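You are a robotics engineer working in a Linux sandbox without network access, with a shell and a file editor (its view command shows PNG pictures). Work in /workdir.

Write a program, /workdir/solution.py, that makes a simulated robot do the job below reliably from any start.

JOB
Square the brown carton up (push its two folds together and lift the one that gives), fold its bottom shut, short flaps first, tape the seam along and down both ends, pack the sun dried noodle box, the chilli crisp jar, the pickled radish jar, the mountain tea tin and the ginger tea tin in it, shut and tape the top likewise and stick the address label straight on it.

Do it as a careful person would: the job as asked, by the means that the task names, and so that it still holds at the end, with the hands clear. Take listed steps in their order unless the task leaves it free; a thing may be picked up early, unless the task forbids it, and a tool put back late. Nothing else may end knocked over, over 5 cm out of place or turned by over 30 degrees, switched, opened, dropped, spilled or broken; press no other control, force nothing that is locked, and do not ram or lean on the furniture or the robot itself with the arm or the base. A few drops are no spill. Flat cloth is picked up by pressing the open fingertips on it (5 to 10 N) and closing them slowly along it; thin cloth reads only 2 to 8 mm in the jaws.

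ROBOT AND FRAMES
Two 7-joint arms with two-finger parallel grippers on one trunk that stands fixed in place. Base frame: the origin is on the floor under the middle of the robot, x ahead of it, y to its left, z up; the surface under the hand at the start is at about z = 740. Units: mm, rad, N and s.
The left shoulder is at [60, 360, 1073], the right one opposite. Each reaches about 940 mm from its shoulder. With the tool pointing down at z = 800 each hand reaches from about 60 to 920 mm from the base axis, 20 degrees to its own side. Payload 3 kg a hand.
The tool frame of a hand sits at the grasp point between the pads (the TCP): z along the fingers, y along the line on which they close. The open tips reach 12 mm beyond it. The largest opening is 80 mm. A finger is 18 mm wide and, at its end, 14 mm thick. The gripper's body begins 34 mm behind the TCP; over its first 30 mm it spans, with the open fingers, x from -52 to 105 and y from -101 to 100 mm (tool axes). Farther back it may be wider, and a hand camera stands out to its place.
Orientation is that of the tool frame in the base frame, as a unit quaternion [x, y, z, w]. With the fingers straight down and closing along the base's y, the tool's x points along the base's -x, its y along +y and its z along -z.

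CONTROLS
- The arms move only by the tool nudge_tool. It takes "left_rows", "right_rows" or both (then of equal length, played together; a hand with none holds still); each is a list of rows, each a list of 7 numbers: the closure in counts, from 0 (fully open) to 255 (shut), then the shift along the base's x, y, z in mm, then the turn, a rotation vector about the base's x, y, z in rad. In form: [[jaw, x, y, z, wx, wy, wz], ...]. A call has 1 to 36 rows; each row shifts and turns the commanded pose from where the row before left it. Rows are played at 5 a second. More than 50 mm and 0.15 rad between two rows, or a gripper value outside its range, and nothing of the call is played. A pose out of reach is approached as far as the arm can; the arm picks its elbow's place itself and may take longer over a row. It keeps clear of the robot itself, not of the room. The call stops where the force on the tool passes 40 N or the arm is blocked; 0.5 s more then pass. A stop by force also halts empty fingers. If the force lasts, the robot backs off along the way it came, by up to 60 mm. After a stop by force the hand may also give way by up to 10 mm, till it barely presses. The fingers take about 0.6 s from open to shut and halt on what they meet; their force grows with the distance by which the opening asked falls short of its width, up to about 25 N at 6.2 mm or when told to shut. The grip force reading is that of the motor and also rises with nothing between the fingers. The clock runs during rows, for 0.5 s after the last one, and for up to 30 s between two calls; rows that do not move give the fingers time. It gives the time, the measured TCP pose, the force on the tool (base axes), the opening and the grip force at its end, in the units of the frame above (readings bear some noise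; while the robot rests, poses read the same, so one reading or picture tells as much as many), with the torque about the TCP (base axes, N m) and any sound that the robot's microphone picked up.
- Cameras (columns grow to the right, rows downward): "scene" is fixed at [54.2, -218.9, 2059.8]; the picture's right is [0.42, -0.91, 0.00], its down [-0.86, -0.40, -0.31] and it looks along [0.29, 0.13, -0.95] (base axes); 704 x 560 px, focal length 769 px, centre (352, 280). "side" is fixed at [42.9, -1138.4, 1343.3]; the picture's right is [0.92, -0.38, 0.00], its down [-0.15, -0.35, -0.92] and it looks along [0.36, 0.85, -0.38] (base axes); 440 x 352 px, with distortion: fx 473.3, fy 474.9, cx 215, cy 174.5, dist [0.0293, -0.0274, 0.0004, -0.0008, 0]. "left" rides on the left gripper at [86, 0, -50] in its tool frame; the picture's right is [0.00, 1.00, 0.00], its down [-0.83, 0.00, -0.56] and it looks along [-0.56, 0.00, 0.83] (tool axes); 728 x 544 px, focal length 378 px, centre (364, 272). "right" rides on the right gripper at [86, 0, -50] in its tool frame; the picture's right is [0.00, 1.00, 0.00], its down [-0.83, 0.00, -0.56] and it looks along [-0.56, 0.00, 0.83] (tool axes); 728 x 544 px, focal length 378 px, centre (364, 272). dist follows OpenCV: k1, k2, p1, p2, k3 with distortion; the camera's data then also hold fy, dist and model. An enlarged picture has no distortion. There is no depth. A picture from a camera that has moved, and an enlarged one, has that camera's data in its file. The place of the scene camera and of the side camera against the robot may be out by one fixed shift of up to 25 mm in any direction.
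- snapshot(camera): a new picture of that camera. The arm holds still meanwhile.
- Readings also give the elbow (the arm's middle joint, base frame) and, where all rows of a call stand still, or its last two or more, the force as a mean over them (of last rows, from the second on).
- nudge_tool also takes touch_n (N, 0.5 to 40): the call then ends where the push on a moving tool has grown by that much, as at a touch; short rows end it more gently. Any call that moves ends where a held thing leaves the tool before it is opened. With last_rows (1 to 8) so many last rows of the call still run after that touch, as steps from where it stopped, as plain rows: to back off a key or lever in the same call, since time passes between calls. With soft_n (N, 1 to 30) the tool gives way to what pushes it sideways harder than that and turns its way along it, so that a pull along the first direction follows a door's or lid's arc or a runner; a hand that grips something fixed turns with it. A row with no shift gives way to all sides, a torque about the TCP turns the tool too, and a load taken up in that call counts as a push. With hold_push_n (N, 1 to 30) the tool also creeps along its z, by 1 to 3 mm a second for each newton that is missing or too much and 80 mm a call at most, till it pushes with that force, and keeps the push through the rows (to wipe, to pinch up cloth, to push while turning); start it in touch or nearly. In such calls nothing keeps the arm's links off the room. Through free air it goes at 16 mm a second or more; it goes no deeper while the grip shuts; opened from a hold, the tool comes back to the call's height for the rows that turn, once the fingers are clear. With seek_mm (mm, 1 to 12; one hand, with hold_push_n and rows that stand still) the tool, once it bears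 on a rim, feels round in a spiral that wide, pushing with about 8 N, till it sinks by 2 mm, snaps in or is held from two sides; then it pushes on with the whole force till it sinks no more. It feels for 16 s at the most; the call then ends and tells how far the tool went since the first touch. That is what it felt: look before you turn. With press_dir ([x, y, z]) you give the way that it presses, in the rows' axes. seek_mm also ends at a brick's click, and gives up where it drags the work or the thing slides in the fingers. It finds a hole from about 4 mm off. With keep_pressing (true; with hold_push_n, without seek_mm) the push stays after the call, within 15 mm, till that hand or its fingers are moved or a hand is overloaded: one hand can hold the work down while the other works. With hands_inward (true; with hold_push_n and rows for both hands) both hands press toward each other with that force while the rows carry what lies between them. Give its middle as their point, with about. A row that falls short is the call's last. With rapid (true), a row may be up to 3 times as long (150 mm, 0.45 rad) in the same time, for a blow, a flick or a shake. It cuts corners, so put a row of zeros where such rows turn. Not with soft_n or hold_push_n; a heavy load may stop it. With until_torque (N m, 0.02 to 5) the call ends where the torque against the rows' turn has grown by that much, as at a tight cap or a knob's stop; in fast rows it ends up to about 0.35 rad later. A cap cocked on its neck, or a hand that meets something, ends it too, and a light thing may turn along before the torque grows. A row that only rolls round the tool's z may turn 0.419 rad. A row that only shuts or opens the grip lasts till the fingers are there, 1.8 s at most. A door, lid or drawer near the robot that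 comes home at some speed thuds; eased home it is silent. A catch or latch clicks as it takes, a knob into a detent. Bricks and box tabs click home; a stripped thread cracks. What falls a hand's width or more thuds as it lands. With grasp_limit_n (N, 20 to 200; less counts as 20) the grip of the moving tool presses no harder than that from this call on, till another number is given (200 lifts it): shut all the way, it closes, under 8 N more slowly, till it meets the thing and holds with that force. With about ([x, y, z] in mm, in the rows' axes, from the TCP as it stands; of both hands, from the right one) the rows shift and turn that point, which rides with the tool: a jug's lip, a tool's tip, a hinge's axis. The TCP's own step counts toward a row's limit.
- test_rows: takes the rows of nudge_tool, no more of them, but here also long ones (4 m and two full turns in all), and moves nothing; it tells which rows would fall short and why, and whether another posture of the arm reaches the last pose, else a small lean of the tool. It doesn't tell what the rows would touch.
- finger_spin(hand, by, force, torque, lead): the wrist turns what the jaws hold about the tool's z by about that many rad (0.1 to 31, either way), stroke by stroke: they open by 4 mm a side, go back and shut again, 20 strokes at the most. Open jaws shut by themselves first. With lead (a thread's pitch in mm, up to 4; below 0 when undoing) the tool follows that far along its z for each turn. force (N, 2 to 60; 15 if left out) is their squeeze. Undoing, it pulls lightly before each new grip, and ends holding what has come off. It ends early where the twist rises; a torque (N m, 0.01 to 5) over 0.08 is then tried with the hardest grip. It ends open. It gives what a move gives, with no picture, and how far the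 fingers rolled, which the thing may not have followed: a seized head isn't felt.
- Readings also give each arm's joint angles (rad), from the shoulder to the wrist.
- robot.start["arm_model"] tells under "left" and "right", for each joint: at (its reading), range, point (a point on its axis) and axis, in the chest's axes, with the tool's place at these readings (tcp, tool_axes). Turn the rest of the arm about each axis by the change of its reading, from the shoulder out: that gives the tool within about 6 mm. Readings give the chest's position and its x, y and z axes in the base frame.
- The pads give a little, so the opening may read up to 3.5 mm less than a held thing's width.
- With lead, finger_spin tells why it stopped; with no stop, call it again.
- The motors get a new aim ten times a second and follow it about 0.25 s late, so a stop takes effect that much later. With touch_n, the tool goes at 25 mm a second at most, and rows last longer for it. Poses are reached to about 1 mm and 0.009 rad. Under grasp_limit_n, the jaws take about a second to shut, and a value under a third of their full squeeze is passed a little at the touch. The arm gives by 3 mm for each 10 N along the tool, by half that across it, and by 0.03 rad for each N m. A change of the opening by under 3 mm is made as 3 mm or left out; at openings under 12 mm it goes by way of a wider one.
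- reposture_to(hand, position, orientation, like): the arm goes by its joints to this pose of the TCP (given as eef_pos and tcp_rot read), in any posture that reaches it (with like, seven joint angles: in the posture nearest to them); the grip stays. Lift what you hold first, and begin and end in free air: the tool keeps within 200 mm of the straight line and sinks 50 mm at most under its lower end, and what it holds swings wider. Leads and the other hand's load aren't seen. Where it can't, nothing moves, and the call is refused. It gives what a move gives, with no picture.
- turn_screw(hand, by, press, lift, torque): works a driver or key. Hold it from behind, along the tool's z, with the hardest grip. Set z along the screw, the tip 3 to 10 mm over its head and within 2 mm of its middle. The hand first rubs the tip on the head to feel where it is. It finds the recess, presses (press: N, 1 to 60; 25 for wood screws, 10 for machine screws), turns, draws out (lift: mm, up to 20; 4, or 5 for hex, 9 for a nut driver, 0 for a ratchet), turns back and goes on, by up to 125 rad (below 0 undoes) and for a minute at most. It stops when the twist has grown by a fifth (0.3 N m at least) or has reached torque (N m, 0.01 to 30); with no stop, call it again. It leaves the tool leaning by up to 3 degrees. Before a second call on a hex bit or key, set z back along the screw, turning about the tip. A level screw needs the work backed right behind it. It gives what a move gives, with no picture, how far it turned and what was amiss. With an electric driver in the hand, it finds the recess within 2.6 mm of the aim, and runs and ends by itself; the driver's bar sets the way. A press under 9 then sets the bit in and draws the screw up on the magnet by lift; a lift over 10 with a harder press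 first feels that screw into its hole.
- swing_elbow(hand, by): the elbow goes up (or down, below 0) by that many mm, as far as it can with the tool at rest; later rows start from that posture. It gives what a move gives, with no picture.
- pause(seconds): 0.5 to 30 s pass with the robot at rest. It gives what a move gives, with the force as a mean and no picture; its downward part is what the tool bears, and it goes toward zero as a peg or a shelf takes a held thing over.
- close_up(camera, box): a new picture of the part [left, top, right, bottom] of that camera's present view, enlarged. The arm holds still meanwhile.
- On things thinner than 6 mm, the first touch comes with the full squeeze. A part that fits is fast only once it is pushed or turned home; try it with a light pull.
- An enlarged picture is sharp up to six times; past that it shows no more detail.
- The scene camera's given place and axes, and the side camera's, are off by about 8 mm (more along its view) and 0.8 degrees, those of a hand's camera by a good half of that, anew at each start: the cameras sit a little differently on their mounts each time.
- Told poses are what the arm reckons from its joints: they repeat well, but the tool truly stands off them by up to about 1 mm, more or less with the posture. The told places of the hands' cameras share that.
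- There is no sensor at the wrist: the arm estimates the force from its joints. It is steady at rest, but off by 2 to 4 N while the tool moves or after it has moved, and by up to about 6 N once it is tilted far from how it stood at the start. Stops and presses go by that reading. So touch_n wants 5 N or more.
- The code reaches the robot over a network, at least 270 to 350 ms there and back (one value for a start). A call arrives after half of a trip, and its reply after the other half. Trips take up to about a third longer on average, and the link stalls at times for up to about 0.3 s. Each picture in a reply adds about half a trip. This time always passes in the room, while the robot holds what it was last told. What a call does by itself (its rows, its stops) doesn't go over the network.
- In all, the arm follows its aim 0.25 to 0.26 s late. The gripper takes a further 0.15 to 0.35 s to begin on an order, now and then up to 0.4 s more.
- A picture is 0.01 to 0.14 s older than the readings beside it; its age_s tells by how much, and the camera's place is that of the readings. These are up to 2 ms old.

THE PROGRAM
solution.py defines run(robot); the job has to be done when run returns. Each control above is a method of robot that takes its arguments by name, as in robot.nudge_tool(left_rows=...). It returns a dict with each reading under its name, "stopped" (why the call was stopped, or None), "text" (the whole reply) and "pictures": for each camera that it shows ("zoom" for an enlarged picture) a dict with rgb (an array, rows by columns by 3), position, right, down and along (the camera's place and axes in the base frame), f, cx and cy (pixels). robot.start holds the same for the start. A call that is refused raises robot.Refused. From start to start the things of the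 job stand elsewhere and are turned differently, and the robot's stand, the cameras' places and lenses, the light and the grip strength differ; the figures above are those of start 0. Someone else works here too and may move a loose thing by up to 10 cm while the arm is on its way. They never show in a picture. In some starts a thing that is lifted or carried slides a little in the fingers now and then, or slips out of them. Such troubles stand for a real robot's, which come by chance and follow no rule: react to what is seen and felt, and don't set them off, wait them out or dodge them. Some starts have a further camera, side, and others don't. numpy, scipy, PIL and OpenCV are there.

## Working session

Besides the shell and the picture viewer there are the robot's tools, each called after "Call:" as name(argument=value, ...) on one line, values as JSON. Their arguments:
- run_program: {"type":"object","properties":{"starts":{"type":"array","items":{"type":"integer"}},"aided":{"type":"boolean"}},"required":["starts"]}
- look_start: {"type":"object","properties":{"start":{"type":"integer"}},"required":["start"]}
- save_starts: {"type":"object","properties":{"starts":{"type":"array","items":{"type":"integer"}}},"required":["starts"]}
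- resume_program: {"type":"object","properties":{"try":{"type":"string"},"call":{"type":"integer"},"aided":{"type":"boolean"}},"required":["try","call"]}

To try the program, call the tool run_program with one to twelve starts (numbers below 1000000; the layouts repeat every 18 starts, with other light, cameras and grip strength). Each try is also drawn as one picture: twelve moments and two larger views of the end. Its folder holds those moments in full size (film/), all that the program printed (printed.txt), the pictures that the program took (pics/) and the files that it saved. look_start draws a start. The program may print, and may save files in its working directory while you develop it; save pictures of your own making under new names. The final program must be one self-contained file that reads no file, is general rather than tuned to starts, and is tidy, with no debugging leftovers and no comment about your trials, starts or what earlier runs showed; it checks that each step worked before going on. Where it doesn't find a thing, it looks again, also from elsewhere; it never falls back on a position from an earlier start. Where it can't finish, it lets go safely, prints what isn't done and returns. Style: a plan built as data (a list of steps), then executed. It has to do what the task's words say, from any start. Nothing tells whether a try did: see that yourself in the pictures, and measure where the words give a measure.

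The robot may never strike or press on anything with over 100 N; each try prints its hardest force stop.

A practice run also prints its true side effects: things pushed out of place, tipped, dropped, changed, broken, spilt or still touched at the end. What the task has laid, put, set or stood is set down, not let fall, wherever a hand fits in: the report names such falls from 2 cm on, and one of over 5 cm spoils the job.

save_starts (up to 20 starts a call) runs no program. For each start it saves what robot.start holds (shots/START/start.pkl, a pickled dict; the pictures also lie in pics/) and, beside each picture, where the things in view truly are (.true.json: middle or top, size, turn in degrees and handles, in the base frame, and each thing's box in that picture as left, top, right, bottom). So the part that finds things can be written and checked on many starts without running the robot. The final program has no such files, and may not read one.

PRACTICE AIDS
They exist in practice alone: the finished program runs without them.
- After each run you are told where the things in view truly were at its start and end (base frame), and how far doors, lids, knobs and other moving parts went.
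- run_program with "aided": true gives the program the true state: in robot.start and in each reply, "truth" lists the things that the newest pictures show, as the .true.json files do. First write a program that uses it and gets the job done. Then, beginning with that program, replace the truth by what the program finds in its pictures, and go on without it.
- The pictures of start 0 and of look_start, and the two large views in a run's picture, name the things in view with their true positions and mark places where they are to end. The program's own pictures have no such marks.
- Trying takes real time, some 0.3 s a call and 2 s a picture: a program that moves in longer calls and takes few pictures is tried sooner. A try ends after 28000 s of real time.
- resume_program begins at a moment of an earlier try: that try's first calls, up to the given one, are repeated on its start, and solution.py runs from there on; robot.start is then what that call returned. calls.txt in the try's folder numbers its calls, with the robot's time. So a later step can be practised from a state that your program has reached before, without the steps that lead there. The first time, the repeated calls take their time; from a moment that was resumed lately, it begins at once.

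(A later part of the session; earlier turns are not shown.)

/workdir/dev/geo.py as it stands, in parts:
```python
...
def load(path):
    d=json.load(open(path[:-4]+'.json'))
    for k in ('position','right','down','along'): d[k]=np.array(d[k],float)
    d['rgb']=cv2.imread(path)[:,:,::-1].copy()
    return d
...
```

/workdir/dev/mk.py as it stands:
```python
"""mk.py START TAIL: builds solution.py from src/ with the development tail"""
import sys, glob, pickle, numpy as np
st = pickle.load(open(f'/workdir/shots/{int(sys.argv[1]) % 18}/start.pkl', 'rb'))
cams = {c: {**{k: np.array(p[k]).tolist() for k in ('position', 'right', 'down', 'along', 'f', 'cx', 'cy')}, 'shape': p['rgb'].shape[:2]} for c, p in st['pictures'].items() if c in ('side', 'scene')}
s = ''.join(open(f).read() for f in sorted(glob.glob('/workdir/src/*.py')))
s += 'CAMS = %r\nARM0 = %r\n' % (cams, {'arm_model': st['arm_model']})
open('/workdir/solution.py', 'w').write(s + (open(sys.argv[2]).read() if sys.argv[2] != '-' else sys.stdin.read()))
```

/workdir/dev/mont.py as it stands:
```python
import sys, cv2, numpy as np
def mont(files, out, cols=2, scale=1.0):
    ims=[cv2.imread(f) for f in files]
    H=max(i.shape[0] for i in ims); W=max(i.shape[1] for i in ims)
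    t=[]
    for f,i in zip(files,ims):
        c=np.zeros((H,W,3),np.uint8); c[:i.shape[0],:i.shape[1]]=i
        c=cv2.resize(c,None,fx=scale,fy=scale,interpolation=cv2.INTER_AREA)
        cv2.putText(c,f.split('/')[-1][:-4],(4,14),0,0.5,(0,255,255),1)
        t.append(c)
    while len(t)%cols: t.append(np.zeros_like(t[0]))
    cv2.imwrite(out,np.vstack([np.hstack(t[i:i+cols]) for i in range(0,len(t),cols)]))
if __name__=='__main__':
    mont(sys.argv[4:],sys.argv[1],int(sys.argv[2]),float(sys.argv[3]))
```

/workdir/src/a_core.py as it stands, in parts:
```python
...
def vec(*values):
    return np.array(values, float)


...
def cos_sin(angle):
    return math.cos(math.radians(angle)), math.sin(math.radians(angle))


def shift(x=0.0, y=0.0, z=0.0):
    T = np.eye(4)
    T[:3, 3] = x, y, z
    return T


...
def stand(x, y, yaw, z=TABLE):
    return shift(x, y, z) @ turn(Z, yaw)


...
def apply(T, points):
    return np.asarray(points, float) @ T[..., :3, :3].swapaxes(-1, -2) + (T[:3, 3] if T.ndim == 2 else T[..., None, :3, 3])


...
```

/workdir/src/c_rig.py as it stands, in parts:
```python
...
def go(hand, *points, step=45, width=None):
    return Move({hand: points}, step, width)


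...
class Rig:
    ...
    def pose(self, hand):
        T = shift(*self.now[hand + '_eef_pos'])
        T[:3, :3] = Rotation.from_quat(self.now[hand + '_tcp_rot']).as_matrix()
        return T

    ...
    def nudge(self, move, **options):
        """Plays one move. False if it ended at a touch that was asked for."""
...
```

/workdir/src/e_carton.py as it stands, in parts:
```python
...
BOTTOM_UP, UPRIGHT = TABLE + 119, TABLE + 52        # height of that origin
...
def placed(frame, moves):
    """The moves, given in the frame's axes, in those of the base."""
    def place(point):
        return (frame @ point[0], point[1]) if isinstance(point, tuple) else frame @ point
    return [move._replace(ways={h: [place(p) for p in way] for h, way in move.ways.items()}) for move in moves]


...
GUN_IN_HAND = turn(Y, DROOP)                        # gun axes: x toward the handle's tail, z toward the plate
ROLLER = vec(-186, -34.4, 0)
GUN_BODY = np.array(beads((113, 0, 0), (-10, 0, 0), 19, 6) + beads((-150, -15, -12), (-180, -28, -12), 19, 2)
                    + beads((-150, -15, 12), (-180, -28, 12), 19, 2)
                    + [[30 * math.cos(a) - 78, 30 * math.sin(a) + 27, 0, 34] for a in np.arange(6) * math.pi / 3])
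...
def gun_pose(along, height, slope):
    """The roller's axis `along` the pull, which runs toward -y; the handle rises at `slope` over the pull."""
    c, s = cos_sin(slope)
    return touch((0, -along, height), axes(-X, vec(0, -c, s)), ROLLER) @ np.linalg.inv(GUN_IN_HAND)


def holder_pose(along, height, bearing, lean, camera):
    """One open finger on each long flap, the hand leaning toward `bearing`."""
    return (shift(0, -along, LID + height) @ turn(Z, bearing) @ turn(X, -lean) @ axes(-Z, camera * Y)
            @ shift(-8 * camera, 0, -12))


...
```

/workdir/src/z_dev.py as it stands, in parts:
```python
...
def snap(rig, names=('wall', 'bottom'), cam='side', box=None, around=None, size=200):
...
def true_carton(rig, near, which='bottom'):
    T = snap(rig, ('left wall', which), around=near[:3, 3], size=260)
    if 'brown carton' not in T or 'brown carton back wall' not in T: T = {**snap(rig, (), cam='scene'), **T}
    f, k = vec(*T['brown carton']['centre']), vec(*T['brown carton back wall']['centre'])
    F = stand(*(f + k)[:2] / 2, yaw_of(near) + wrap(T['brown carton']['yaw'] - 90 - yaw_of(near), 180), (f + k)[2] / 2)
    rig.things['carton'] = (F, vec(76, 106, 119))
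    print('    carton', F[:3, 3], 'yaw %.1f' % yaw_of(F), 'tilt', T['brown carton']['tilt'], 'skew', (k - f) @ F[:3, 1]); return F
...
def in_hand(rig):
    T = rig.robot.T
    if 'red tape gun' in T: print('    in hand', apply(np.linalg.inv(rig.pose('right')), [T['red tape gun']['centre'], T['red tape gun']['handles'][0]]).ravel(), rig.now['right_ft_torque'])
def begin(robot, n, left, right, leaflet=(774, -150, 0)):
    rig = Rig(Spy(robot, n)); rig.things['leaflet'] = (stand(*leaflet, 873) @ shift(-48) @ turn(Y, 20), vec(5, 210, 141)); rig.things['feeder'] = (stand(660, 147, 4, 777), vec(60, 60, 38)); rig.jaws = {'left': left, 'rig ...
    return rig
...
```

```bash
cd /workdir; cat dev/gun.py; ls pics | head -50; python3 dev/mont.py pics/m.png 3 1.0 runs/047*/pics/*.png
```

```text
DROOP = rot(Y, 19); ROLLER = DROOP @ V(-186, -34.4, 0)
def gun(B, v, z, e, u=0):
    R = B.Q @ fzx(X, V(0, *cs(e))) @ DROOP.T
    return B.P(u, v, z) - R @ ROLLER, R
def gunlook(b, B, cam='side', box=[60, 30, 330, 270]):
    b.snap(cam, ('tape', 'front bottom', 'back bottom'), box=box)
    print('      ', b.T.get('brown carton', {}).get('centre'), 'T', b.last['right_ft_torque'])
lay.png
m.png
m2.png
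m28.png
scenes0.png
scenes1.png
scenes2.png
```

View /workdir/pics/m.png

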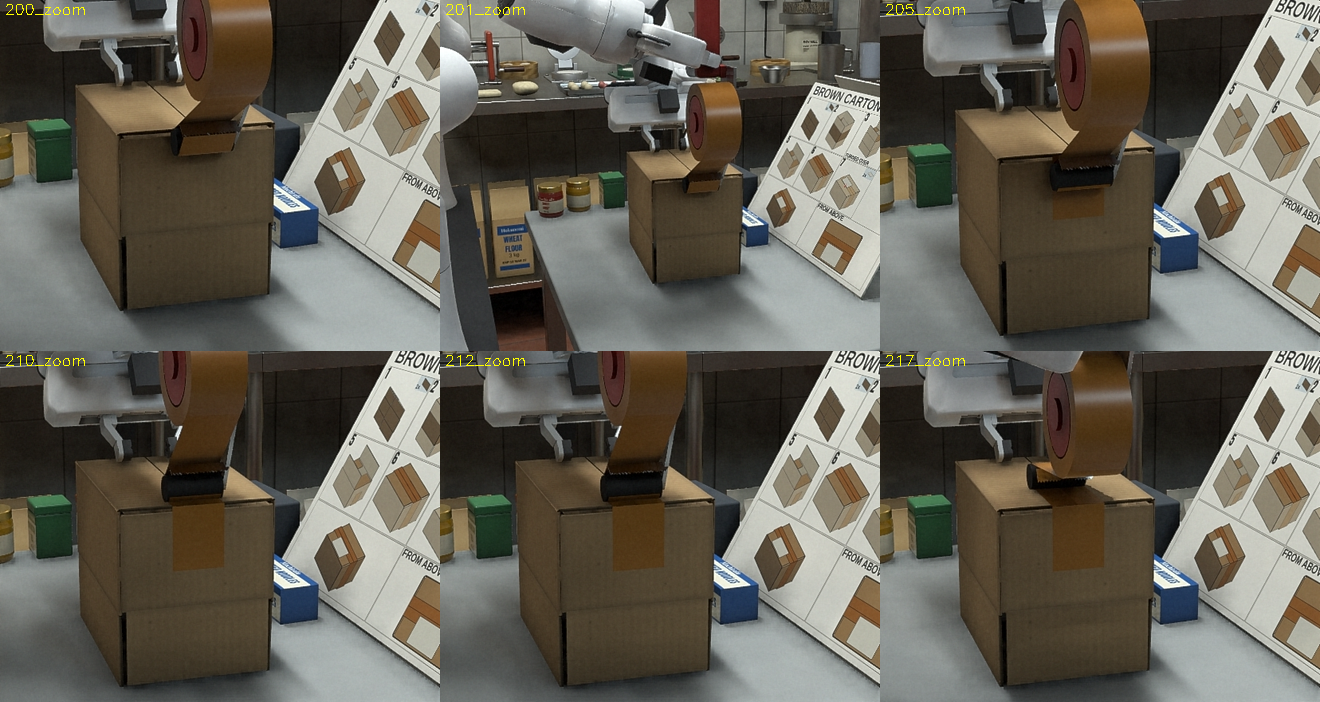

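```bash
cd /workdir; cat > /tmp/tape.py <<'E'
def tape(carton, bearing, lean, camera):
    def hold(height, share=1): return holder_pose(62, height, bearing * share, lean * share, camera)
    def gun(*points, step): return go('right', *[gun_pose(*p) for p in points], step=step)
    aside = shift(*(carton[:3, :3].T @ vec(-50, 170, 40)))
    corner = [(-104 - 14 * cos_sin(a)[0], 52 + 15 * cos_sin(a)[1], 95) for a in (0, 30, 60, 90)]
    return placed(carton, [
        go('left', (hold(150, 0), 64)), go('left', hold(55, 0)), go('left', hold(5, 0), step=8), go('left', (hold(5, 0), 50), *[hold(5 - 6 * s, s) for s in (.25, .5, .75, 1)], hold(-5), step=8),
        gun((-150, 110, 95), step=45), gun((-150, 2, 95), step=25),
        gun((-120, 2, 95), step=15), gun((-97, 2, 95), step=3), gun((-99, 10, 95), (-101, 36, 95), (-112, 46, 95), step=4),
        gun(*corner, (-96, 66, 95), (-92, 60, 95), (-80, 60, 95), step=4), go('left', hold(30), step=10), go('left', hold(60)), go('left', aside @ hold(75)),
        gun((0, 60, 85), step=8), gun((90, 59, 62), step=8), gun((100, 56, 40), (112, 60, 35), (116, 50, 35), step=4), gun((110, 40, 35), (108, 0, 35), step=4), gun((112, 0, 65), step=4)])
HOLDS = [(55, 25, 1)]
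E
cat /tmp/tape.py > /tmp/t.py; cat >> /tmp/t.py <<'E'
def run(robot):
    rig = begin(robot, 126, 50, 0); rig.load['right'] = GUN_BODY
    rig.nudge(go('left', shift(z=-8) @ rig.aim['left'], step=2))
    F = stand(366, -126, -14, BOTTOM_UP) @ shift(72)
    F = true_carton(rig, F)
    moves = tape(F, *HOLDS[0])
    def look(size=200, dy=0): snap(rig, ('front bottom', 'back bottom'), around=F[:3, 3] + vec(0, dy, 70), size=size); in_hand(rig); print('    ', rig.robot.T.get('brown carton', {}).get('centre'))
    for k, m in enumerate(moves):
        if k >= 5: rig.nudge(m)
        if k in (9, 10, 13, 14, 15, 16, 17): look()
    rig.nudge(go('right', F @ gun_pose(150, 30, 65), step=10)); look()
E
python3 dev/mk.py 11 /tmp/t.py
```

```text
(no output)
```

Call:
resume_program(try="057_start11", call=126, aided=true)

```text
start 11: the program crashed; ended at 279 s after 12 calls; force stops 0; side effects: none; picture: runs/058_start11/film.png
truly, at the start (base frame, mm): brown carton middle [378.0, -52.0, 742.0], turned -90.0 degrees; sun dried noodle box middle [630.0, -45.0, 760.0], turned -90.0 degrees; brown carton inside top [336.0, -52.0, 813.0], turned -90.0 degrees; chilli crisp jar middle [311.0, 208.0, 772.0], turned -33.0 degrees; pickled radish jar middle [332.0, 110.0, 772.0], turned 99.0 degrees; mountain tea tin middle [460.0, 184.0, 774.0], turned -88.0 degrees; ginger tea tin middle [518.0, 116.0, 774.0], turned -79.0 degrees; address label middle [625.0, 143.0, 815.0], turned -86.0 degrees; carton leaflet middle [774.0, -150.0, 873.0], turned -90.0 degrees; brown carton back top flap middle [462.0, -192.0, 751.0], turned to 0.0 degrees (shut 90.0, open 0.0); red tape gun middle [500.0, -369.0, 769.0], turned 7.0 degrees; brown carton right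 top flap middle [458.0, -222.0, 744.0], turned to -0.0 degrees (shut 90.0, open 0.0); brown carton front top flap middle [461.0, -52.0, 742.0], turned to 0.0 degrees (shut 90.0, open 0.0); brown carton left top flap middle [457.0, -22.0, 748.0], turned to 0.0 degrees (shut 90.0, open 0.0); brown carton back wall middle [378.0, -192.0, 751.0], turned to 178.0 degrees (shut 90.0, open 0.0); brown carton right wall middle [378.0, -222.0, 744.0], turned to 2.0 degrees (shut 90.0, open 0.0)
truly, at the end (base frame, mm): brown carton middle [384.0, -196.0, 859.0], turned -131.0 degrees; sun dried noodle box middle [630.0, -45.0, 760.0], turned -90.0 degrees; brown carton inside top [438.0, -243.0, 901.0], turned -131.0 degrees; chilli crisp jar middle [311.0, 208.0, 772.0], turned -33.0 degrees; pickled radish jar middle [371.0, 225.0, 772.0], turned 99.0 degrees; mountain tea tin middle [442.0, 225.0, 774.0], turned -90.0 degrees; ginger tea tin middle [505.0, 225.0, 774.0], turned -90.0 degrees; address label middle [625.0, 143.0, 815.0], turned -86.0 degrees; brown carton front bottom flap middle [410.0, -219.0, 915.0], turned to 77.6 degrees (shut 90.0, open 0.0); brown carton left bottom flap middle [480.0, -194.0, 904.0], turned to 89.0 degrees (shut 90.0, open 0.0); brown carton left wall middle [504.0, -168.0, 859.0], turned to 89.0 degrees (shut 90.0, open 0.0); brown carton back bottom flap middle [464.0, -269.0, 915.0], turned to 77.9 degrees (shut 90.0, open 0.0); red tape gun middle [537.0, -83.0, 795.0], turned 136.0 degrees; brown carton right bottom flap middle [394.0, -294.0, 904.0], turned to 89.0 degrees (shut 90.0, open 0.0); brown carton front top flap middle [384.0, -196.0, 775.0], turned to 1.2 degrees (shut 90.0, open 0.0); brown carton left top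 flap middle [504.0, -168.0, 779.0], turned to -0.1 degrees (shut 90.0, open 0.0)
truly, parts that move: brown carton back top flap turns from 90 (shut) to 0 (open) degrees: 0 at the start, 0 to 1.5 on the way, 1.5 at the end; brown carton right top flap turns from 90 (shut) to 0 (open) degrees: -0 at the start, -0 to -0 on the way, 0 at the end; brown carton front top flap turns from 90 (shut) to 0 (open) degrees: 0 at the start, 0 to 1.3 on the way, 1.2 at the end; brown carton left top flap turns from 90 (shut) to 0 (open) degrees: 0 at the start, -0.1 to 0 on the way, -0.1 at the end; brown carton back wall turns from 90 (shut) to 0 (open) degrees: 178 at the start, 89.7 to 178 on the way, 89.7 at the end; brown carton right wall turns from 90 (shut) to 0 (open) degrees: 2 at the start, 2 to 90.3 on the way, 90.3 at the end; brown carton front bottom flap turns from 90 (shut) to 0 (open) degrees: 41.7 at the start, 41.7 to 90.3 on the way, 77.6 at the end; brown carton back bottom flap turns from 90 (shut) to 0 (open) degrees: 50.3 at the start, 50.3 to 90.4 on the way, 77.9 at the end
127 l [ 421 -199  924] F[-1  3 13] w50
128 SNAP back b 90; front b 90; left b 90; right b 90
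    carton [ 437. -142.  859.] yaw -13.0 tilt 90 skew 0.3133055350135727
129 r [ 481   54 1042] F[ 2  2 -1] w22
130 r [ 474   24 1043] F[ 3  2 -3] w22
131 r [ 470    4 1043] F[ 3  7 -3] w23
132 r [ 473   17 1087] F[ 3  2 -4] w22
133 r [ 466  -14 1106] F[ 3  4 14] w22 heard: rip
134 SNAP back b 90; front b 90
    in hand [-46.6  16.9  17.6  41.9   0.8 -13.7] [-0.16, 0.04, 0.1]
     [367.0, -126.0, 859.0]
135 l [ 424 -204  953] F[ 1  2 -3] w50
136 SNAP back b 90; front b 90
    in hand [-46.6  15.9  17.5  42.1   0.9 -13.5] [-0.23, 0.04, 0.11]
     [367.0, -126.0, 859.0]
137 l [ 424 -204  984] F[-1  1 -3] w50
138 l [ 374  -35 1038] F[0 0 0] w50 heard: rip, snap, thud stopped in row 5 (right hand): the held thing left the tool; the commanded pose is now the measured one
Traceback (most recent call last):
  File "solution.py", line 632, in run
    if k >= 5: rig.nudge(m)
               ~~~~~~~~~^^^
  File "solution.py", line 291, in nudge
    raise Trouble(self.now['stopped'] or 'a pose is out of reach')
<run_path>.Trouble: stopped in row 5 (right hand): the held thing left the tool; the commanded pose is now the measured one
```

```bash
cd /workdir; cat > /tmp/t.py <<'E'
def run(robot):
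    rig = begin(robot, 130, 50, 0); rig.load['right'] = GUN_BODY; rig.robot.loud = False
    F = stand(437, -142, -13, BOTTOM_UP)
    def G(*p, step=4): rig.nudge(go('right', *[F @ gun_pose(*q) for q in p], step=step))
    def rest():
        r = rig.robot.pause(seconds=0.6); P = np.linalg.inv(F) @ rig.pose('right') @ GUN_IN_HAND
        return F[:3, :3].T @ vec(*r['right_force']), F[:3, :3].T @ vec(*r['right_ft_torque']), apply(P, ROLLER), r['right_grip_width'], r['right_gripper_force']
    G((-125, 2, 95), (-125, 80, 95), (-100, 80, 90), step=15)
    for h in (68, 66, 65, 64.4, 63.8, 63.2, 62.6, 62, 61.4, 60.8):
        G((-100, 70, 90)); G((-100, h, 90), step=2); a = rest(); G((-84, h, 90)); t = rig.now['text']; b = rest()
        print(h, *a, '|', b[0], 'RIP' if 'rip' in t else '')
        if 'rip' in t: break
        G((-84, 70, 90))
E
python3 dev/mk.py 11 /tmp/t.py
```

```text
(no output)
```

Call:
resume_program(try="058_start11", call=130)

```text
start 11: the program ran to its end; ended at 273 s after 6 calls; force stops 0; side effects: gp carton back bottom is still touched; gp carton front bottom is still touched; gp gun is still touched; picture: runs/059_start11/film.png
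truly, at the start (base frame, mm): brown carton middle [378.0, -52.0, 742.0], turned -90.0 degrees; sun dried noodle box middle [630.0, -45.0, 760.0], turned -90.0 degrees; brown carton inside top [336.0, -52.0, 813.0], turned -90.0 degrees; chilli crisp jar middle [311.0, 208.0, 772.0], turned -33.0 degrees; pickled radish jar middle [332.0, 110.0, 772.0], turned 99.0 degrees; mountain tea tin middle [460.0, 184.0, 774.0], turned -88.0 degrees; ginger tea tin middle [518.0, 116.0, 774.0], turned -79.0 degrees; address label middle [625.0, 143.0, 815.0], turned -86.0 degrees; carton leaflet middle [774.0, -150.0, 873.0], turned -90.0 degrees; brown carton back top flap middle [462.0, -192.0, 751.0], turned to 0.0 degrees (shut 90.0, open 0.0); red tape gun middle [500.0, -369.0, 769.0], turned 7.0 degrees; brown carton right top flap middle [458.0, -222.0, 744.0], turned to -0.0 degrees (shut 90.0, open 0.0); brown carton front top flap middle [461.0, -52.0, 742.0], turned to 0.0 degrees (shut 90.0, open 0.0); brown carton left top flap middle [457.0, -22.0, 748.0], turned to 0.0 degrees (shut 90.0, open 0.0); brown carton back wall middle [378.0, -192.0, 751.0], turned to 178.0 degrees (shut 90.0, open 0.0); brown carton right wall middle [378.0, -222.0, 744.0], turned to 2.0 degrees (shut 90.0, open 0.0)
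truly, at the end (base frame, mm): brown carton middle [367.0, -126.0, 859.0], turned -103.0 degrees; sun dried noodle box middle [630.0, -45.0, 760.0], turned -90.0 degrees; brown carton inside top [437.0, -142.0, 901.0], turned -103.0 degrees; chilli crisp jar middle [311.0, 208.0, 772.0], turned -33.0 degrees; pickled radish jar middle [371.0, 225.0, 772.0], turned 99.0 degrees; mountain tea tin middle [442.0, 225.0, 774.0], turned -90.0 degrees; ginger tea tin middle [505.0, 225.0, 774.0], turned -90.0 degrees; address label middle [625.0, 143.0, 815.0], turned -86.0 degrees; brown carton right bottom flap middle [421.0, -206.0, 903.0], turned to 90.0 degrees (shut 90.0, open 0.0); brown carton front bottom flap middle [401.0, -134.0, 907.0], turned to 90.3 degrees (shut 90.0, open 0.0); brown carton back bottom flap middle [472.0, -150.0, 907.0], turned to 90.3 degrees (shut 90.0, open 0.0); red tape gun middle [465.0, -9.0, 1065.0], turned 170.0 degrees; brown carton right wall middle [414.0, -241.0, 859.0], turned to 90.3 degrees (shut 90.0, open 0.0); brown carton back wall middle [507.0, -158.0, 859.0], turned to 89.7 degrees (shut 90.0, open 0.0); brown carton left bottom flap middle [452.0, -78.0, 903.0], turned to 90.0 degrees (shut 90.0, open 0.0); brown carton right top flap middle [414.0, -241.0, 779.0], turned to 0.0 degrees (shut 90.0, open 0.0)
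truly, parts that move: brown carton back top flap turns from 90 (shut) to 0 (open) degrees: 0 at the start, 0 to 0 on the way, 0 at the end; brown carton right top flap turns from 90 (shut) to 0 (open) degrees: -0 at the start, -0 to -0 on the way, 0 at the end; brown carton front top flap turns from 90 (shut) to 0 (open) degrees: 0 at the start, 0 to 0 on the way, 0 at the end; brown carton left top flap turns from 90 (shut) to 0 (open) degrees: 0 at the start, 0 to 0 on the way, 0 at the end; brown carton back wall turns from 90 (shut) to 0 (open) degrees: 178 at the start, 89.7 to 178 on the way, 89.7 at the end; brown carton right wall turns from 90 (shut) to 0 (open) degrees: 2 at the start, 2 to 90.3 on the way, 90.3 at the end; brown carton right bottom flap turns from 90 (shut) to 0 (open) degrees: 89.4 at the start, 89.4 to 90 on the way, 90 at the end; brown carton front bottom flap turns from 90 (shut) to 0 (open) degrees: 86.1 at the start, 86.1 to 90.3 on the way, 90.3 at the end
68 [ 2.2  1.9 -1.4] [ 0.  -0.1  0. ] [  0.5 100.3  68.5] 22.0 26.1 | [ 0.8  3.8 -2.9] RIP
```

```bash
cd /workdir; sed -i "s/'rip' in t/'heard' in t/g" /tmp/t.py; python3 dev/mk.py 11 /tmp/t.py
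```

```text
(no output)
```

Call:
resume_program(try="058_start11", call=130)

```text
start 11: the program ran to its end; ended at 299 s after 24 calls; force stops 0; side effects: gp carton back bottom is still touched; gp carton front bottom is still touched; gp gun is still touched; picture: runs/060_start11/film.png
truly, at the start (base frame, mm): brown carton middle [378.0, -52.0, 742.0], turned -90.0 degrees; sun dried noodle box middle [630.0, -45.0, 760.0], turned -90.0 degrees; brown carton inside top [336.0, -52.0, 813.0], turned -90.0 degrees; chilli crisp jar middle [311.0, 208.0, 772.0], turned -33.0 degrees; pickled radish jar middle [332.0, 110.0, 772.0], turned 99.0 degrees; mountain tea tin middle [460.0, 184.0, 774.0], turned -88.0 degrees; ginger tea tin middle [518.0, 116.0, 774.0], turned -79.0 degrees; address label middle [625.0, 143.0, 815.0], turned -86.0 degrees; carton leaflet middle [774.0, -150.0, 873.0], turned -90.0 degrees; brown carton back top flap middle [462.0, -192.0, 751.0], turned to 0.0 degrees (shut 90.0, open 0.0); red tape gun middle [500.0, -369.0, 769.0], turned 7.0 degrees; brown carton right top flap middle [458.0, -222.0, 744.0], turned to -0.0 degrees (shut 90.0, open 0.0); brown carton front top flap middle [461.0, -52.0, 742.0], turned to 0.0 degrees (shut 90.0, open 0.0); brown carton left top flap middle [457.0, -22.0, 748.0], turned to 0.0 degrees (shut 90.0, open 0.0); brown carton back wall middle [378.0, -192.0, 751.0], turned to 178.0 degrees (shut 90.0, open 0.0); brown carton right wall middle [378.0, -222.0, 744.0], turned to 2.0 degrees (shut 90.0, open 0.0)
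truly, at the end (base frame, mm): brown carton middle [367.0, -126.0, 859.0], turned -103.0 degrees; sun dried noodle box middle [630.0, -45.0, 760.0], turned -90.0 degrees; brown carton inside top [437.0, -142.0, 901.0], turned -103.0 degrees; chilli crisp jar middle [311.0, 208.0, 772.0], turned -33.0 degrees; pickled radish jar middle [371.0, 225.0, 772.0], turned 99.0 degrees; mountain tea tin middle [442.0, 225.0, 774.0], turned -90.0 degrees; ginger tea tin middle [505.0, 225.0, 774.0], turned -90.0 degrees; address label middle [625.0, 143.0, 815.0], turned -86.0 degrees; brown carton right bottom flap middle [421.0, -206.0, 903.0], turned to 90.0 degrees (shut 90.0, open 0.0); brown carton front bottom flap middle [401.0, -134.0, 907.0], turned to 90.3 degrees (shut 90.0, open 0.0); brown carton back bottom flap middle [472.0, -150.0, 907.0], turned to 90.3 degrees (shut 90.0, open 0.0); red tape gun middle [466.0, -9.0, 1062.0], turned 161.0 degrees; brown carton right wall middle [414.0, -241.0, 859.0], turned to 90.3 degrees (shut 90.0, open 0.0); brown carton back wall middle [507.0, -158.0, 859.0], turned to 89.7 degrees (shut 90.0, open 0.0); brown carton left bottom flap middle [452.0, -78.0, 903.0], turned to 90.0 degrees (shut 90.0, open 0.0); brown carton right top flap middle [413.0, -241.0, 779.0], turned to 0.0 degrees (shut 90.0, open 0.0)
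truly, parts that move: brown carton back top flap turns from 90 (shut) to 0 (open) degrees: 0 at the start, 0 to 0 on the way, 0 at the end; brown carton right top flap turns from 90 (shut) to 0 (open) degrees: -0 at the start, -0 to -0 on the way, 0 at the end; brown carton front top flap turns from 90 (shut) to 0 (open) degrees: 0 at the start, 0 to 0 on the way, 0 at the end; brown carton left top flap turns from 90 (shut) to 0 (open) degrees: 0 at the start, 0 to 0 on the way, 0 at the end; brown carton back wall turns from 90 (shut) to 0 (open) degrees: 178 at the start, 89.7 to 178 on the way, 89.7 at the end; brown carton right wall turns from 90 (shut) to 0 (open) degrees: 2 at the start, 2 to 90.3 on the way, 90.3 at the end; brown carton right bottom flap turns from 90 (shut) to 0 (open) degrees: 89.4 at the start, 89.4 to 90 on the way, 90 at the end; brown carton front bottom flap turns from 90 (shut) to 0 (open) degrees: 86.1 at the start, 86.1 to 90.3 on the way, 90.3 at the end
68 [ 2.8  2.2 -2. ] [ 0.  -0.   0.1] [  0.3 100.   68.2] 22.0 26.1 | [ 0.5  4.  -2.7] 
66 [ 1.8  2.3 -3.1] [0.1 0.2 0.1] [ -0.  101.5  66.1] 22.0 25.6 | [ 1.7  3.6 -3.1] 
65 [ 2.8  1.9 -1.1] [ 0.1 -0.   0.2] [ -1.1 101.1  65.2] 22.0 26.5 | [3.6 2.6 1.2] 
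153 r [ 464  -26 1110] F[1 3 5] w22 heard: rip
64.4 [ 1.7  3.7 -1.6] [0.1 0.  0.3] [ -0.1 101.8  64.2] 22.0 26.0 | [0.4 3.4 5.1] RIP
```

```bash
cd /workdir; cat > /tmp/t.py <<'E'
def run(robot):
    rig = begin(robot, 130, 50, 0); rig.load['right'] = GUN_BODY; rig.robot.loud = False
    F = stand(437, -142, -13, BOTTOM_UP)
    def G(*p, step=4): rig.nudge(go('right', *[F @ gun_pose(*q) for q in p], step=step))
    def rest():
        r = rig.robot.pause(seconds=0.6); P = np.linalg.inv(F) @ rig.pose('right') @ GUN_IN_HAND
        return F[:3, :3].T @ vec(*r['right_force']), np.round(F[:3, 0] @ vec(*r['right_ft_torque']), 2), apply(P, ROLLER), r['right_grip_width'], r['right_gripper_force']
    s = 95
    for a in (-124, -118, -114, -110, -106, -102, -98, -94, -90, -86, -82):
        G((a, 2, s), step=2); print(a, *rest())
    G((-110, 2, s), step=3); print(-110, *rest())
    for a in (-110, -112, -114):
        G((a, 2 + 16 * (-108 - a) / 2, s)); print(a, *rest())
    G((-125, 50, s)); print(*rest())
    rig.nudge(go('right', F @ gun_pose(-125, 75, s), step=5))
    rig.robot.close_up(camera='scene', box=[150, 130, 420, 345])
E
python3 dev/mk.py 11 /tmp/t.py
```

```text
(no output)
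```

Call:
resume_program(try="058_start11", call=130)

```text
start 11: the program ran to its end; ended at 313 s after 34 calls; force stops 0; side effects: gp carton back bottom is still touched; gp carton front bottom is still touched; gp gun is still touched; picture: runs/061_start11/film.png
truly, at the start (base frame, mm): brown carton middle [378.0, -52.0, 742.0], turned -90.0 degrees; sun dried noodle box middle [630.0, -45.0, 760.0], turned -90.0 degrees; brown carton inside top [336.0, -52.0, 813.0], turned -90.0 degrees; chilli crisp jar middle [311.0, 208.0, 772.0], turned -33.0 degrees; pickled radish jar middle [332.0, 110.0, 772.0], turned 99.0 degrees; mountain tea tin middle [460.0, 184.0, 774.0], turned -88.0 degrees; ginger tea tin middle [518.0, 116.0, 774.0], turned -79.0 degrees; address label middle [625.0, 143.0, 815.0], turned -86.0 degrees; carton leaflet middle [774.0, -150.0, 873.0], turned -90.0 degrees; brown carton back top flap middle [462.0, -192.0, 751.0], turned to 0.0 degrees (shut 90.0, open 0.0); red tape gun middle [500.0, -369.0, 769.0], turned 7.0 degrees; brown carton right top flap middle [458.0, -222.0, 744.0], turned to -0.0 degrees (shut 90.0, open 0.0); brown carton front top flap middle [461.0, -52.0, 742.0], turned to 0.0 degrees (shut 90.0, open 0.0); brown carton left top flap middle [457.0, -22.0, 748.0], turned to 0.0 degrees (shut 90.0, open 0.0); brown carton back wall middle [378.0, -192.0, 751.0], turned to 178.0 degrees (shut 90.0, open 0.0); brown carton right wall middle [378.0, -222.0, 744.0], turned to 2.0 degrees (shut 90.0, open 0.0)
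truly, at the end (base frame, mm): brown carton middle [367.0, -126.0, 859.0], turned -103.0 degrees; sun dried noodle box middle [630.0, -45.0, 760.0], turned -90.0 degrees; brown carton inside top [437.0, -142.0, 901.0], turned -103.0 degrees; chilli crisp jar middle [311.0, 208.0, 772.0], turned -33.0 degrees; pickled radish jar middle [371.0, 225.0, 772.0], turned 99.0 degrees; mountain tea tin middle [442.0, 225.0, 774.0], turned -90.0 degrees; ginger tea tin middle [505.0, 225.0, 774.0], turned -90.0 degrees; address label middle [625.0, 143.0, 815.0], turned -86.0 degrees; brown carton right bottom flap middle [421.0, -206.0, 903.0], turned to 90.0 degrees (shut 90.0, open 0.0); brown carton front bottom flap middle [401.0, -134.0, 907.0], turned to 90.3 degrees (shut 90.0, open 0.0); brown carton back bottom flap middle [472.0, -150.0, 907.0], turned to 90.3 degrees (shut 90.0, open 0.0); brown carton right wall middle [414.0, -241.0, 859.0], turned to 90.3 degrees (shut 90.0, open 0.0); red tape gun middle [479.0, 44.0, 1064.0], turned -104.0 degrees; brown carton back wall middle [507.0, -158.0, 859.0], turned to 89.7 degrees (shut 90.0, open 0.0); brown carton left bottom flap middle [452.0, -78.0, 903.0], turned to 90.0 degrees (shut 90.0, open 0.0); brown carton right top flap middle [413.0, -241.0, 779.0], turned to 0.0 degrees (shut 90.0, open 0.0)
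truly, parts that move: brown carton back top flap turns from 90 (shut) to 0 (open) degrees: 0 at the start, 0 to 0 on the way, 0 at the end; brown carton right top flap turns from 90 (shut) to 0 (open) degrees: -0 at the start, -0 to -0 on the way, 0 at the end; brown carton front top flap turns from 90 (shut) to 0 (open) degrees: 0 at the start, 0 to 0 on the way, 0 at the end; brown carton left top flap turns from 90 (shut) to 0 (open) degrees: 0 at the start, 0 to 0 on the way, 0 at the end; brown carton back wall turns from 90 (shut) to 0 (open) degrees: 178 at the start, 89.7 to 178 on the way, 89.7 at the end; brown carton right wall turns from 90 (shut) to 0 (open) degrees: 2 at the start, 2 to 90.3 on the way, 90.3 at the end; brown carton right bottom flap turns from 90 (shut) to 0 (open) degrees: 89.4 at the start, 89.4 to 90 on the way, 90 at the end; brown carton front bottom flap turns from 90 (shut) to 0 (open) degrees: 86.1 at the start, 86.1 to 90.3 on the way, 90.3 at the end
-124 [ 1.4  1.8 -3.4] 0.16 [  0.8 124.9   2. ] 22.0 25.6
-118 [ 2.7  1.8 -0.7] 0.22 [  0.5 119.2   2. ] 22.0 26.3
-114 [ 2.2  1.5 -2.4] 0.13 [  1.1 115.3   1.5] 22.0 26.0
-110 [ 2.3  4.3 -2. ] 0.73 [  0.6 114.2   1.3] 22.0 25.7
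-106 [ 2.7  6.  -2. ] 1.06 [  0.4 112.9   1.2] 22.0 26.0
-102 [ 2.2  5.4 -3. ] 1.14 [ -0.3 109.9   0.8] 22.4 25.8
-98 [ 0.9  5.9 -2.2] 1.08 [ -0.2 106.2   1.1] 22.8 26.1
-94 [ 0.3  7.2 -1.3] 1.02 [ -0.1 103.    0.8] 23.2 25.7
-90 [ 1.3  7.5 -1.4] 1.04 [ 0.3 98.9  0.8] 23.6 25.5
-86 [ 2.2  6.5 -0.4] 1.11 [-0.3 95.4  0.8] 23.9 25.7
-82 [2.5 7.5 0. ] 0.95 [-0.2 91.9  1.6] 24.3 26.0
-110 [ 2.4  3.1 -2. ] 0.47 [  1.1 113.6   1.3] 22.0 26.0
-110 [ 2.7  3.3 -2.5] 0.38 [  1.2 113.5  18.2] 22.0 26.3
-112 [ 0.9  2.6 -2.7] 0.08 [  1.  114.7  33.8] 22.0 26.1
-114 [ 1.4  1.8 -3.4] 0.21 [  1.5 116.4  50.1] 22.0 26.1
[ 2.3  2.6 -2.2] 0.14 [  1.2 127.8  50.7] 22.0 25.5
```

```bash
cd /workdir; python3 - <<'E'
s=open('/tmp/t.py').read()
s=s[:s.index("    for a in (-124")]+'''    for a in (-111, -110, -109, -108, -107, -106, -104, -100):
        G((-120, 2, s), step=8); G((a, 2, s), step=2); p = rest(); G((a + 1, 20, s)); t = rig.now['text']; q = rest(); print(a, p[0], p[1], p[3], '|', q[0], q[1], q[3])
        if 'heard' in t: break
        G((-120, 20, s), step=8)
    for h, a in ((28, -112), (36, -115), (46, -119)):
        G((a, h - 7, s)); G((a, h, s)); print(a, *rest())
    rig.nudge(go('right', F @ gun_pose(-122, 75, s), step=5))
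    rig.robot.close_up(camera='left', box=[0, 0, 728, 544])
    rig.robot.close_up(camera='right', box=[0, 0, 728, 544])
'''
open('/tmp/t.py','w').write(s)
E
python3 dev/mk.py 11 /tmp/t.py
```

```text
(no output)
```

Call:
resume_program(try="058_start11", call=130)

```text
start 11: the program ran to its end; ended at 334 s after 47 calls; force stops 0; side effects: gp carton back bottom is still touched; gp carton front bottom is still touched; gp gun is still touched; picture: runs/062_start11/film.png
truly, at the start (base frame, mm): brown carton middle [378.0, -52.0, 742.0], turned -90.0 degrees; sun dried noodle box middle [630.0, -45.0, 760.0], turned -90.0 degrees; brown carton inside top [336.0, -52.0, 813.0], turned -90.0 degrees; chilli crisp jar middle [311.0, 208.0, 772.0], turned -33.0 degrees; pickled radish jar middle [332.0, 110.0, 772.0], turned 99.0 degrees; mountain tea tin middle [460.0, 184.0, 774.0], turned -88.0 degrees; ginger tea tin middle [518.0, 116.0, 774.0], turned -79.0 degrees; address label middle [625.0, 143.0, 815.0], turned -86.0 degrees; carton leaflet middle [774.0, -150.0, 873.0], turned -90.0 degrees; brown carton back top flap middle [462.0, -192.0, 751.0], turned to 0.0 degrees (shut 90.0, open 0.0); red tape gun middle [500.0, -369.0, 769.0], turned 7.0 degrees; brown carton right top flap middle [458.0, -222.0, 744.0], turned to -0.0 degrees (shut 90.0, open 0.0); brown carton front top flap middle [461.0, -52.0, 742.0], turned to 0.0 degrees (shut 90.0, open 0.0); brown carton left top flap middle [457.0, -22.0, 748.0], turned to 0.0 degrees (shut 90.0, open 0.0); brown carton back wall middle [378.0, -192.0, 751.0], turned to 178.0 degrees (shut 90.0, open 0.0); brown carton right wall middle [378.0, -222.0, 744.0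], turned to 2.0 degrees (shut 90.0, open 0.0)
truly, at the end (base frame, mm): brown carton middle [367.0, -126.0, 859.0], turned -103.0 degrees; sun dried noodle box middle [630.0, -45.0, 760.0], turned -90.0 degrees; brown carton inside top [437.0, -142.0, 901.0], turned -103.0 degrees; chilli crisp jar middle [311.0, 208.0, 772.0], turned -33.0 degrees; pickled radish jar middle [371.0, 225.0, 772.0], turned 99.0 degrees; mountain tea tin middle [442.0, 225.0, 774.0], turned -90.0 degrees; ginger tea tin middle [505.0, 225.0, 774.0], turned -90.0 degrees; address label middle [625.0, 143.0, 815.0], turned -86.0 degrees; brown carton right bottom flap middle [421.0, -206.0, 903.0], turned to 90.0 degrees (shut 90.0, open 0.0); brown carton front bottom flap middle [401.0, -134.0, 907.0], turned to 90.3 degrees (shut 90.0, open 0.0); brown carton back bottom flap middle [472.0, -150.0, 907.0], turned to 90.3 degrees (shut 90.0, open 0.0); red tape gun middle [479.0, 40.0, 1066.0], turned -110.0 degrees; brown carton right wall middle [414.0, -241.0, 859.0], turned to 90.3 degrees (shut 90.0, open 0.0); brown carton back wall middle [507.0, -158.0, 859.0], turned to 89.7 degrees (shut 90.0, open 0.0); brown carton left bottom flap middle [452.0, -78.0, 903.0], turned to 90.0 degrees (shut 90.0, open 0.0); brown carton right top flap middle [413.0, -241.0, 779.0], turned to 0.0 degrees (shut 90.0, open 0.0)
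truly, parts that move: brown carton back top flap turns from 90 (shut) to 0 (open) degrees: 0 at the start, 0 to 0 on the way, 0 at the end; brown carton right top flap turns from 90 (shut) to 0 (open) degrees: -0 at the start, -0 to -0 on the way, 0 at the end; brown carton front top flap turns from 90 (shut) to 0 (open) degrees: 0 at the start, 0 to 0 on the way, 0 at the end; brown carton left top flap turns from 90 (shut) to 0 (open) degrees: 0 at the start, 0 to 0 on the way, 0 at the end; brown carton back wall turns from 90 (shut) to 0 (open) degrees: 178 at the start, 89.7 to 178 on the way, 89.7 at the end; brown carton right wall turns from 90 (shut) to 0 (open) degrees: 2 at the start, 2 to 90.3 on the way, 90.3 at the end; brown carton right bottom flap turns from 90 (shut) to 0 (open) degrees: 89.4 at the start, 89.4 to 90 on the way, 90 at the end; brown carton front bottom flap turns from 90 (shut) to 0 (open) degrees: 86.1 at the start, 86.1 to 90.3 on the way, 90.3 at the end
-111 [ 2.5  4.6 -2.9] 0.56 22.0 | [ 2.4  4.7 -3.7] 0.81 22.0
-110 [ 2.5  5.8 -1.5] 0.73 22.0 | [ 1.6  5.9 -4.7] 0.78 22.0
-109 [ 2.4  6.3 -1.8] 0.54 22.0 | [ 2.7  6.7 -1.3] 0.75 22.0
-108 [ 0.3  6.2 -2.8] 0.72 22.0 | [ 1.8  6.1 -2.1] 0.73 22.0
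-107 [ 3.1  4.9 -3. ] 0.73 22.0 | [ 1.6  6.2 -3.4] 0.8 22.0
164 r [ 474   11 1062] F[ 3  6 -2] w22 heard: rip
-106 [ 1.9  6.8 -1.8] 0.92 22.0 | [ 1.8  6.3 -2.3] 0.95 22.0
-112 [ 0.7  4.6 -3.4] 0.48 [  1.8 114.3  27.3] 22.0 25.7
-115 [ 2.1  2.6 -1.5] 0.18 [  2.  115.9  36.1] 22.0 25.6
-119 [ 1.6  1.9 -2.9] 0.13 [  2.6 120.8  45.6] 22.0 26.6
```

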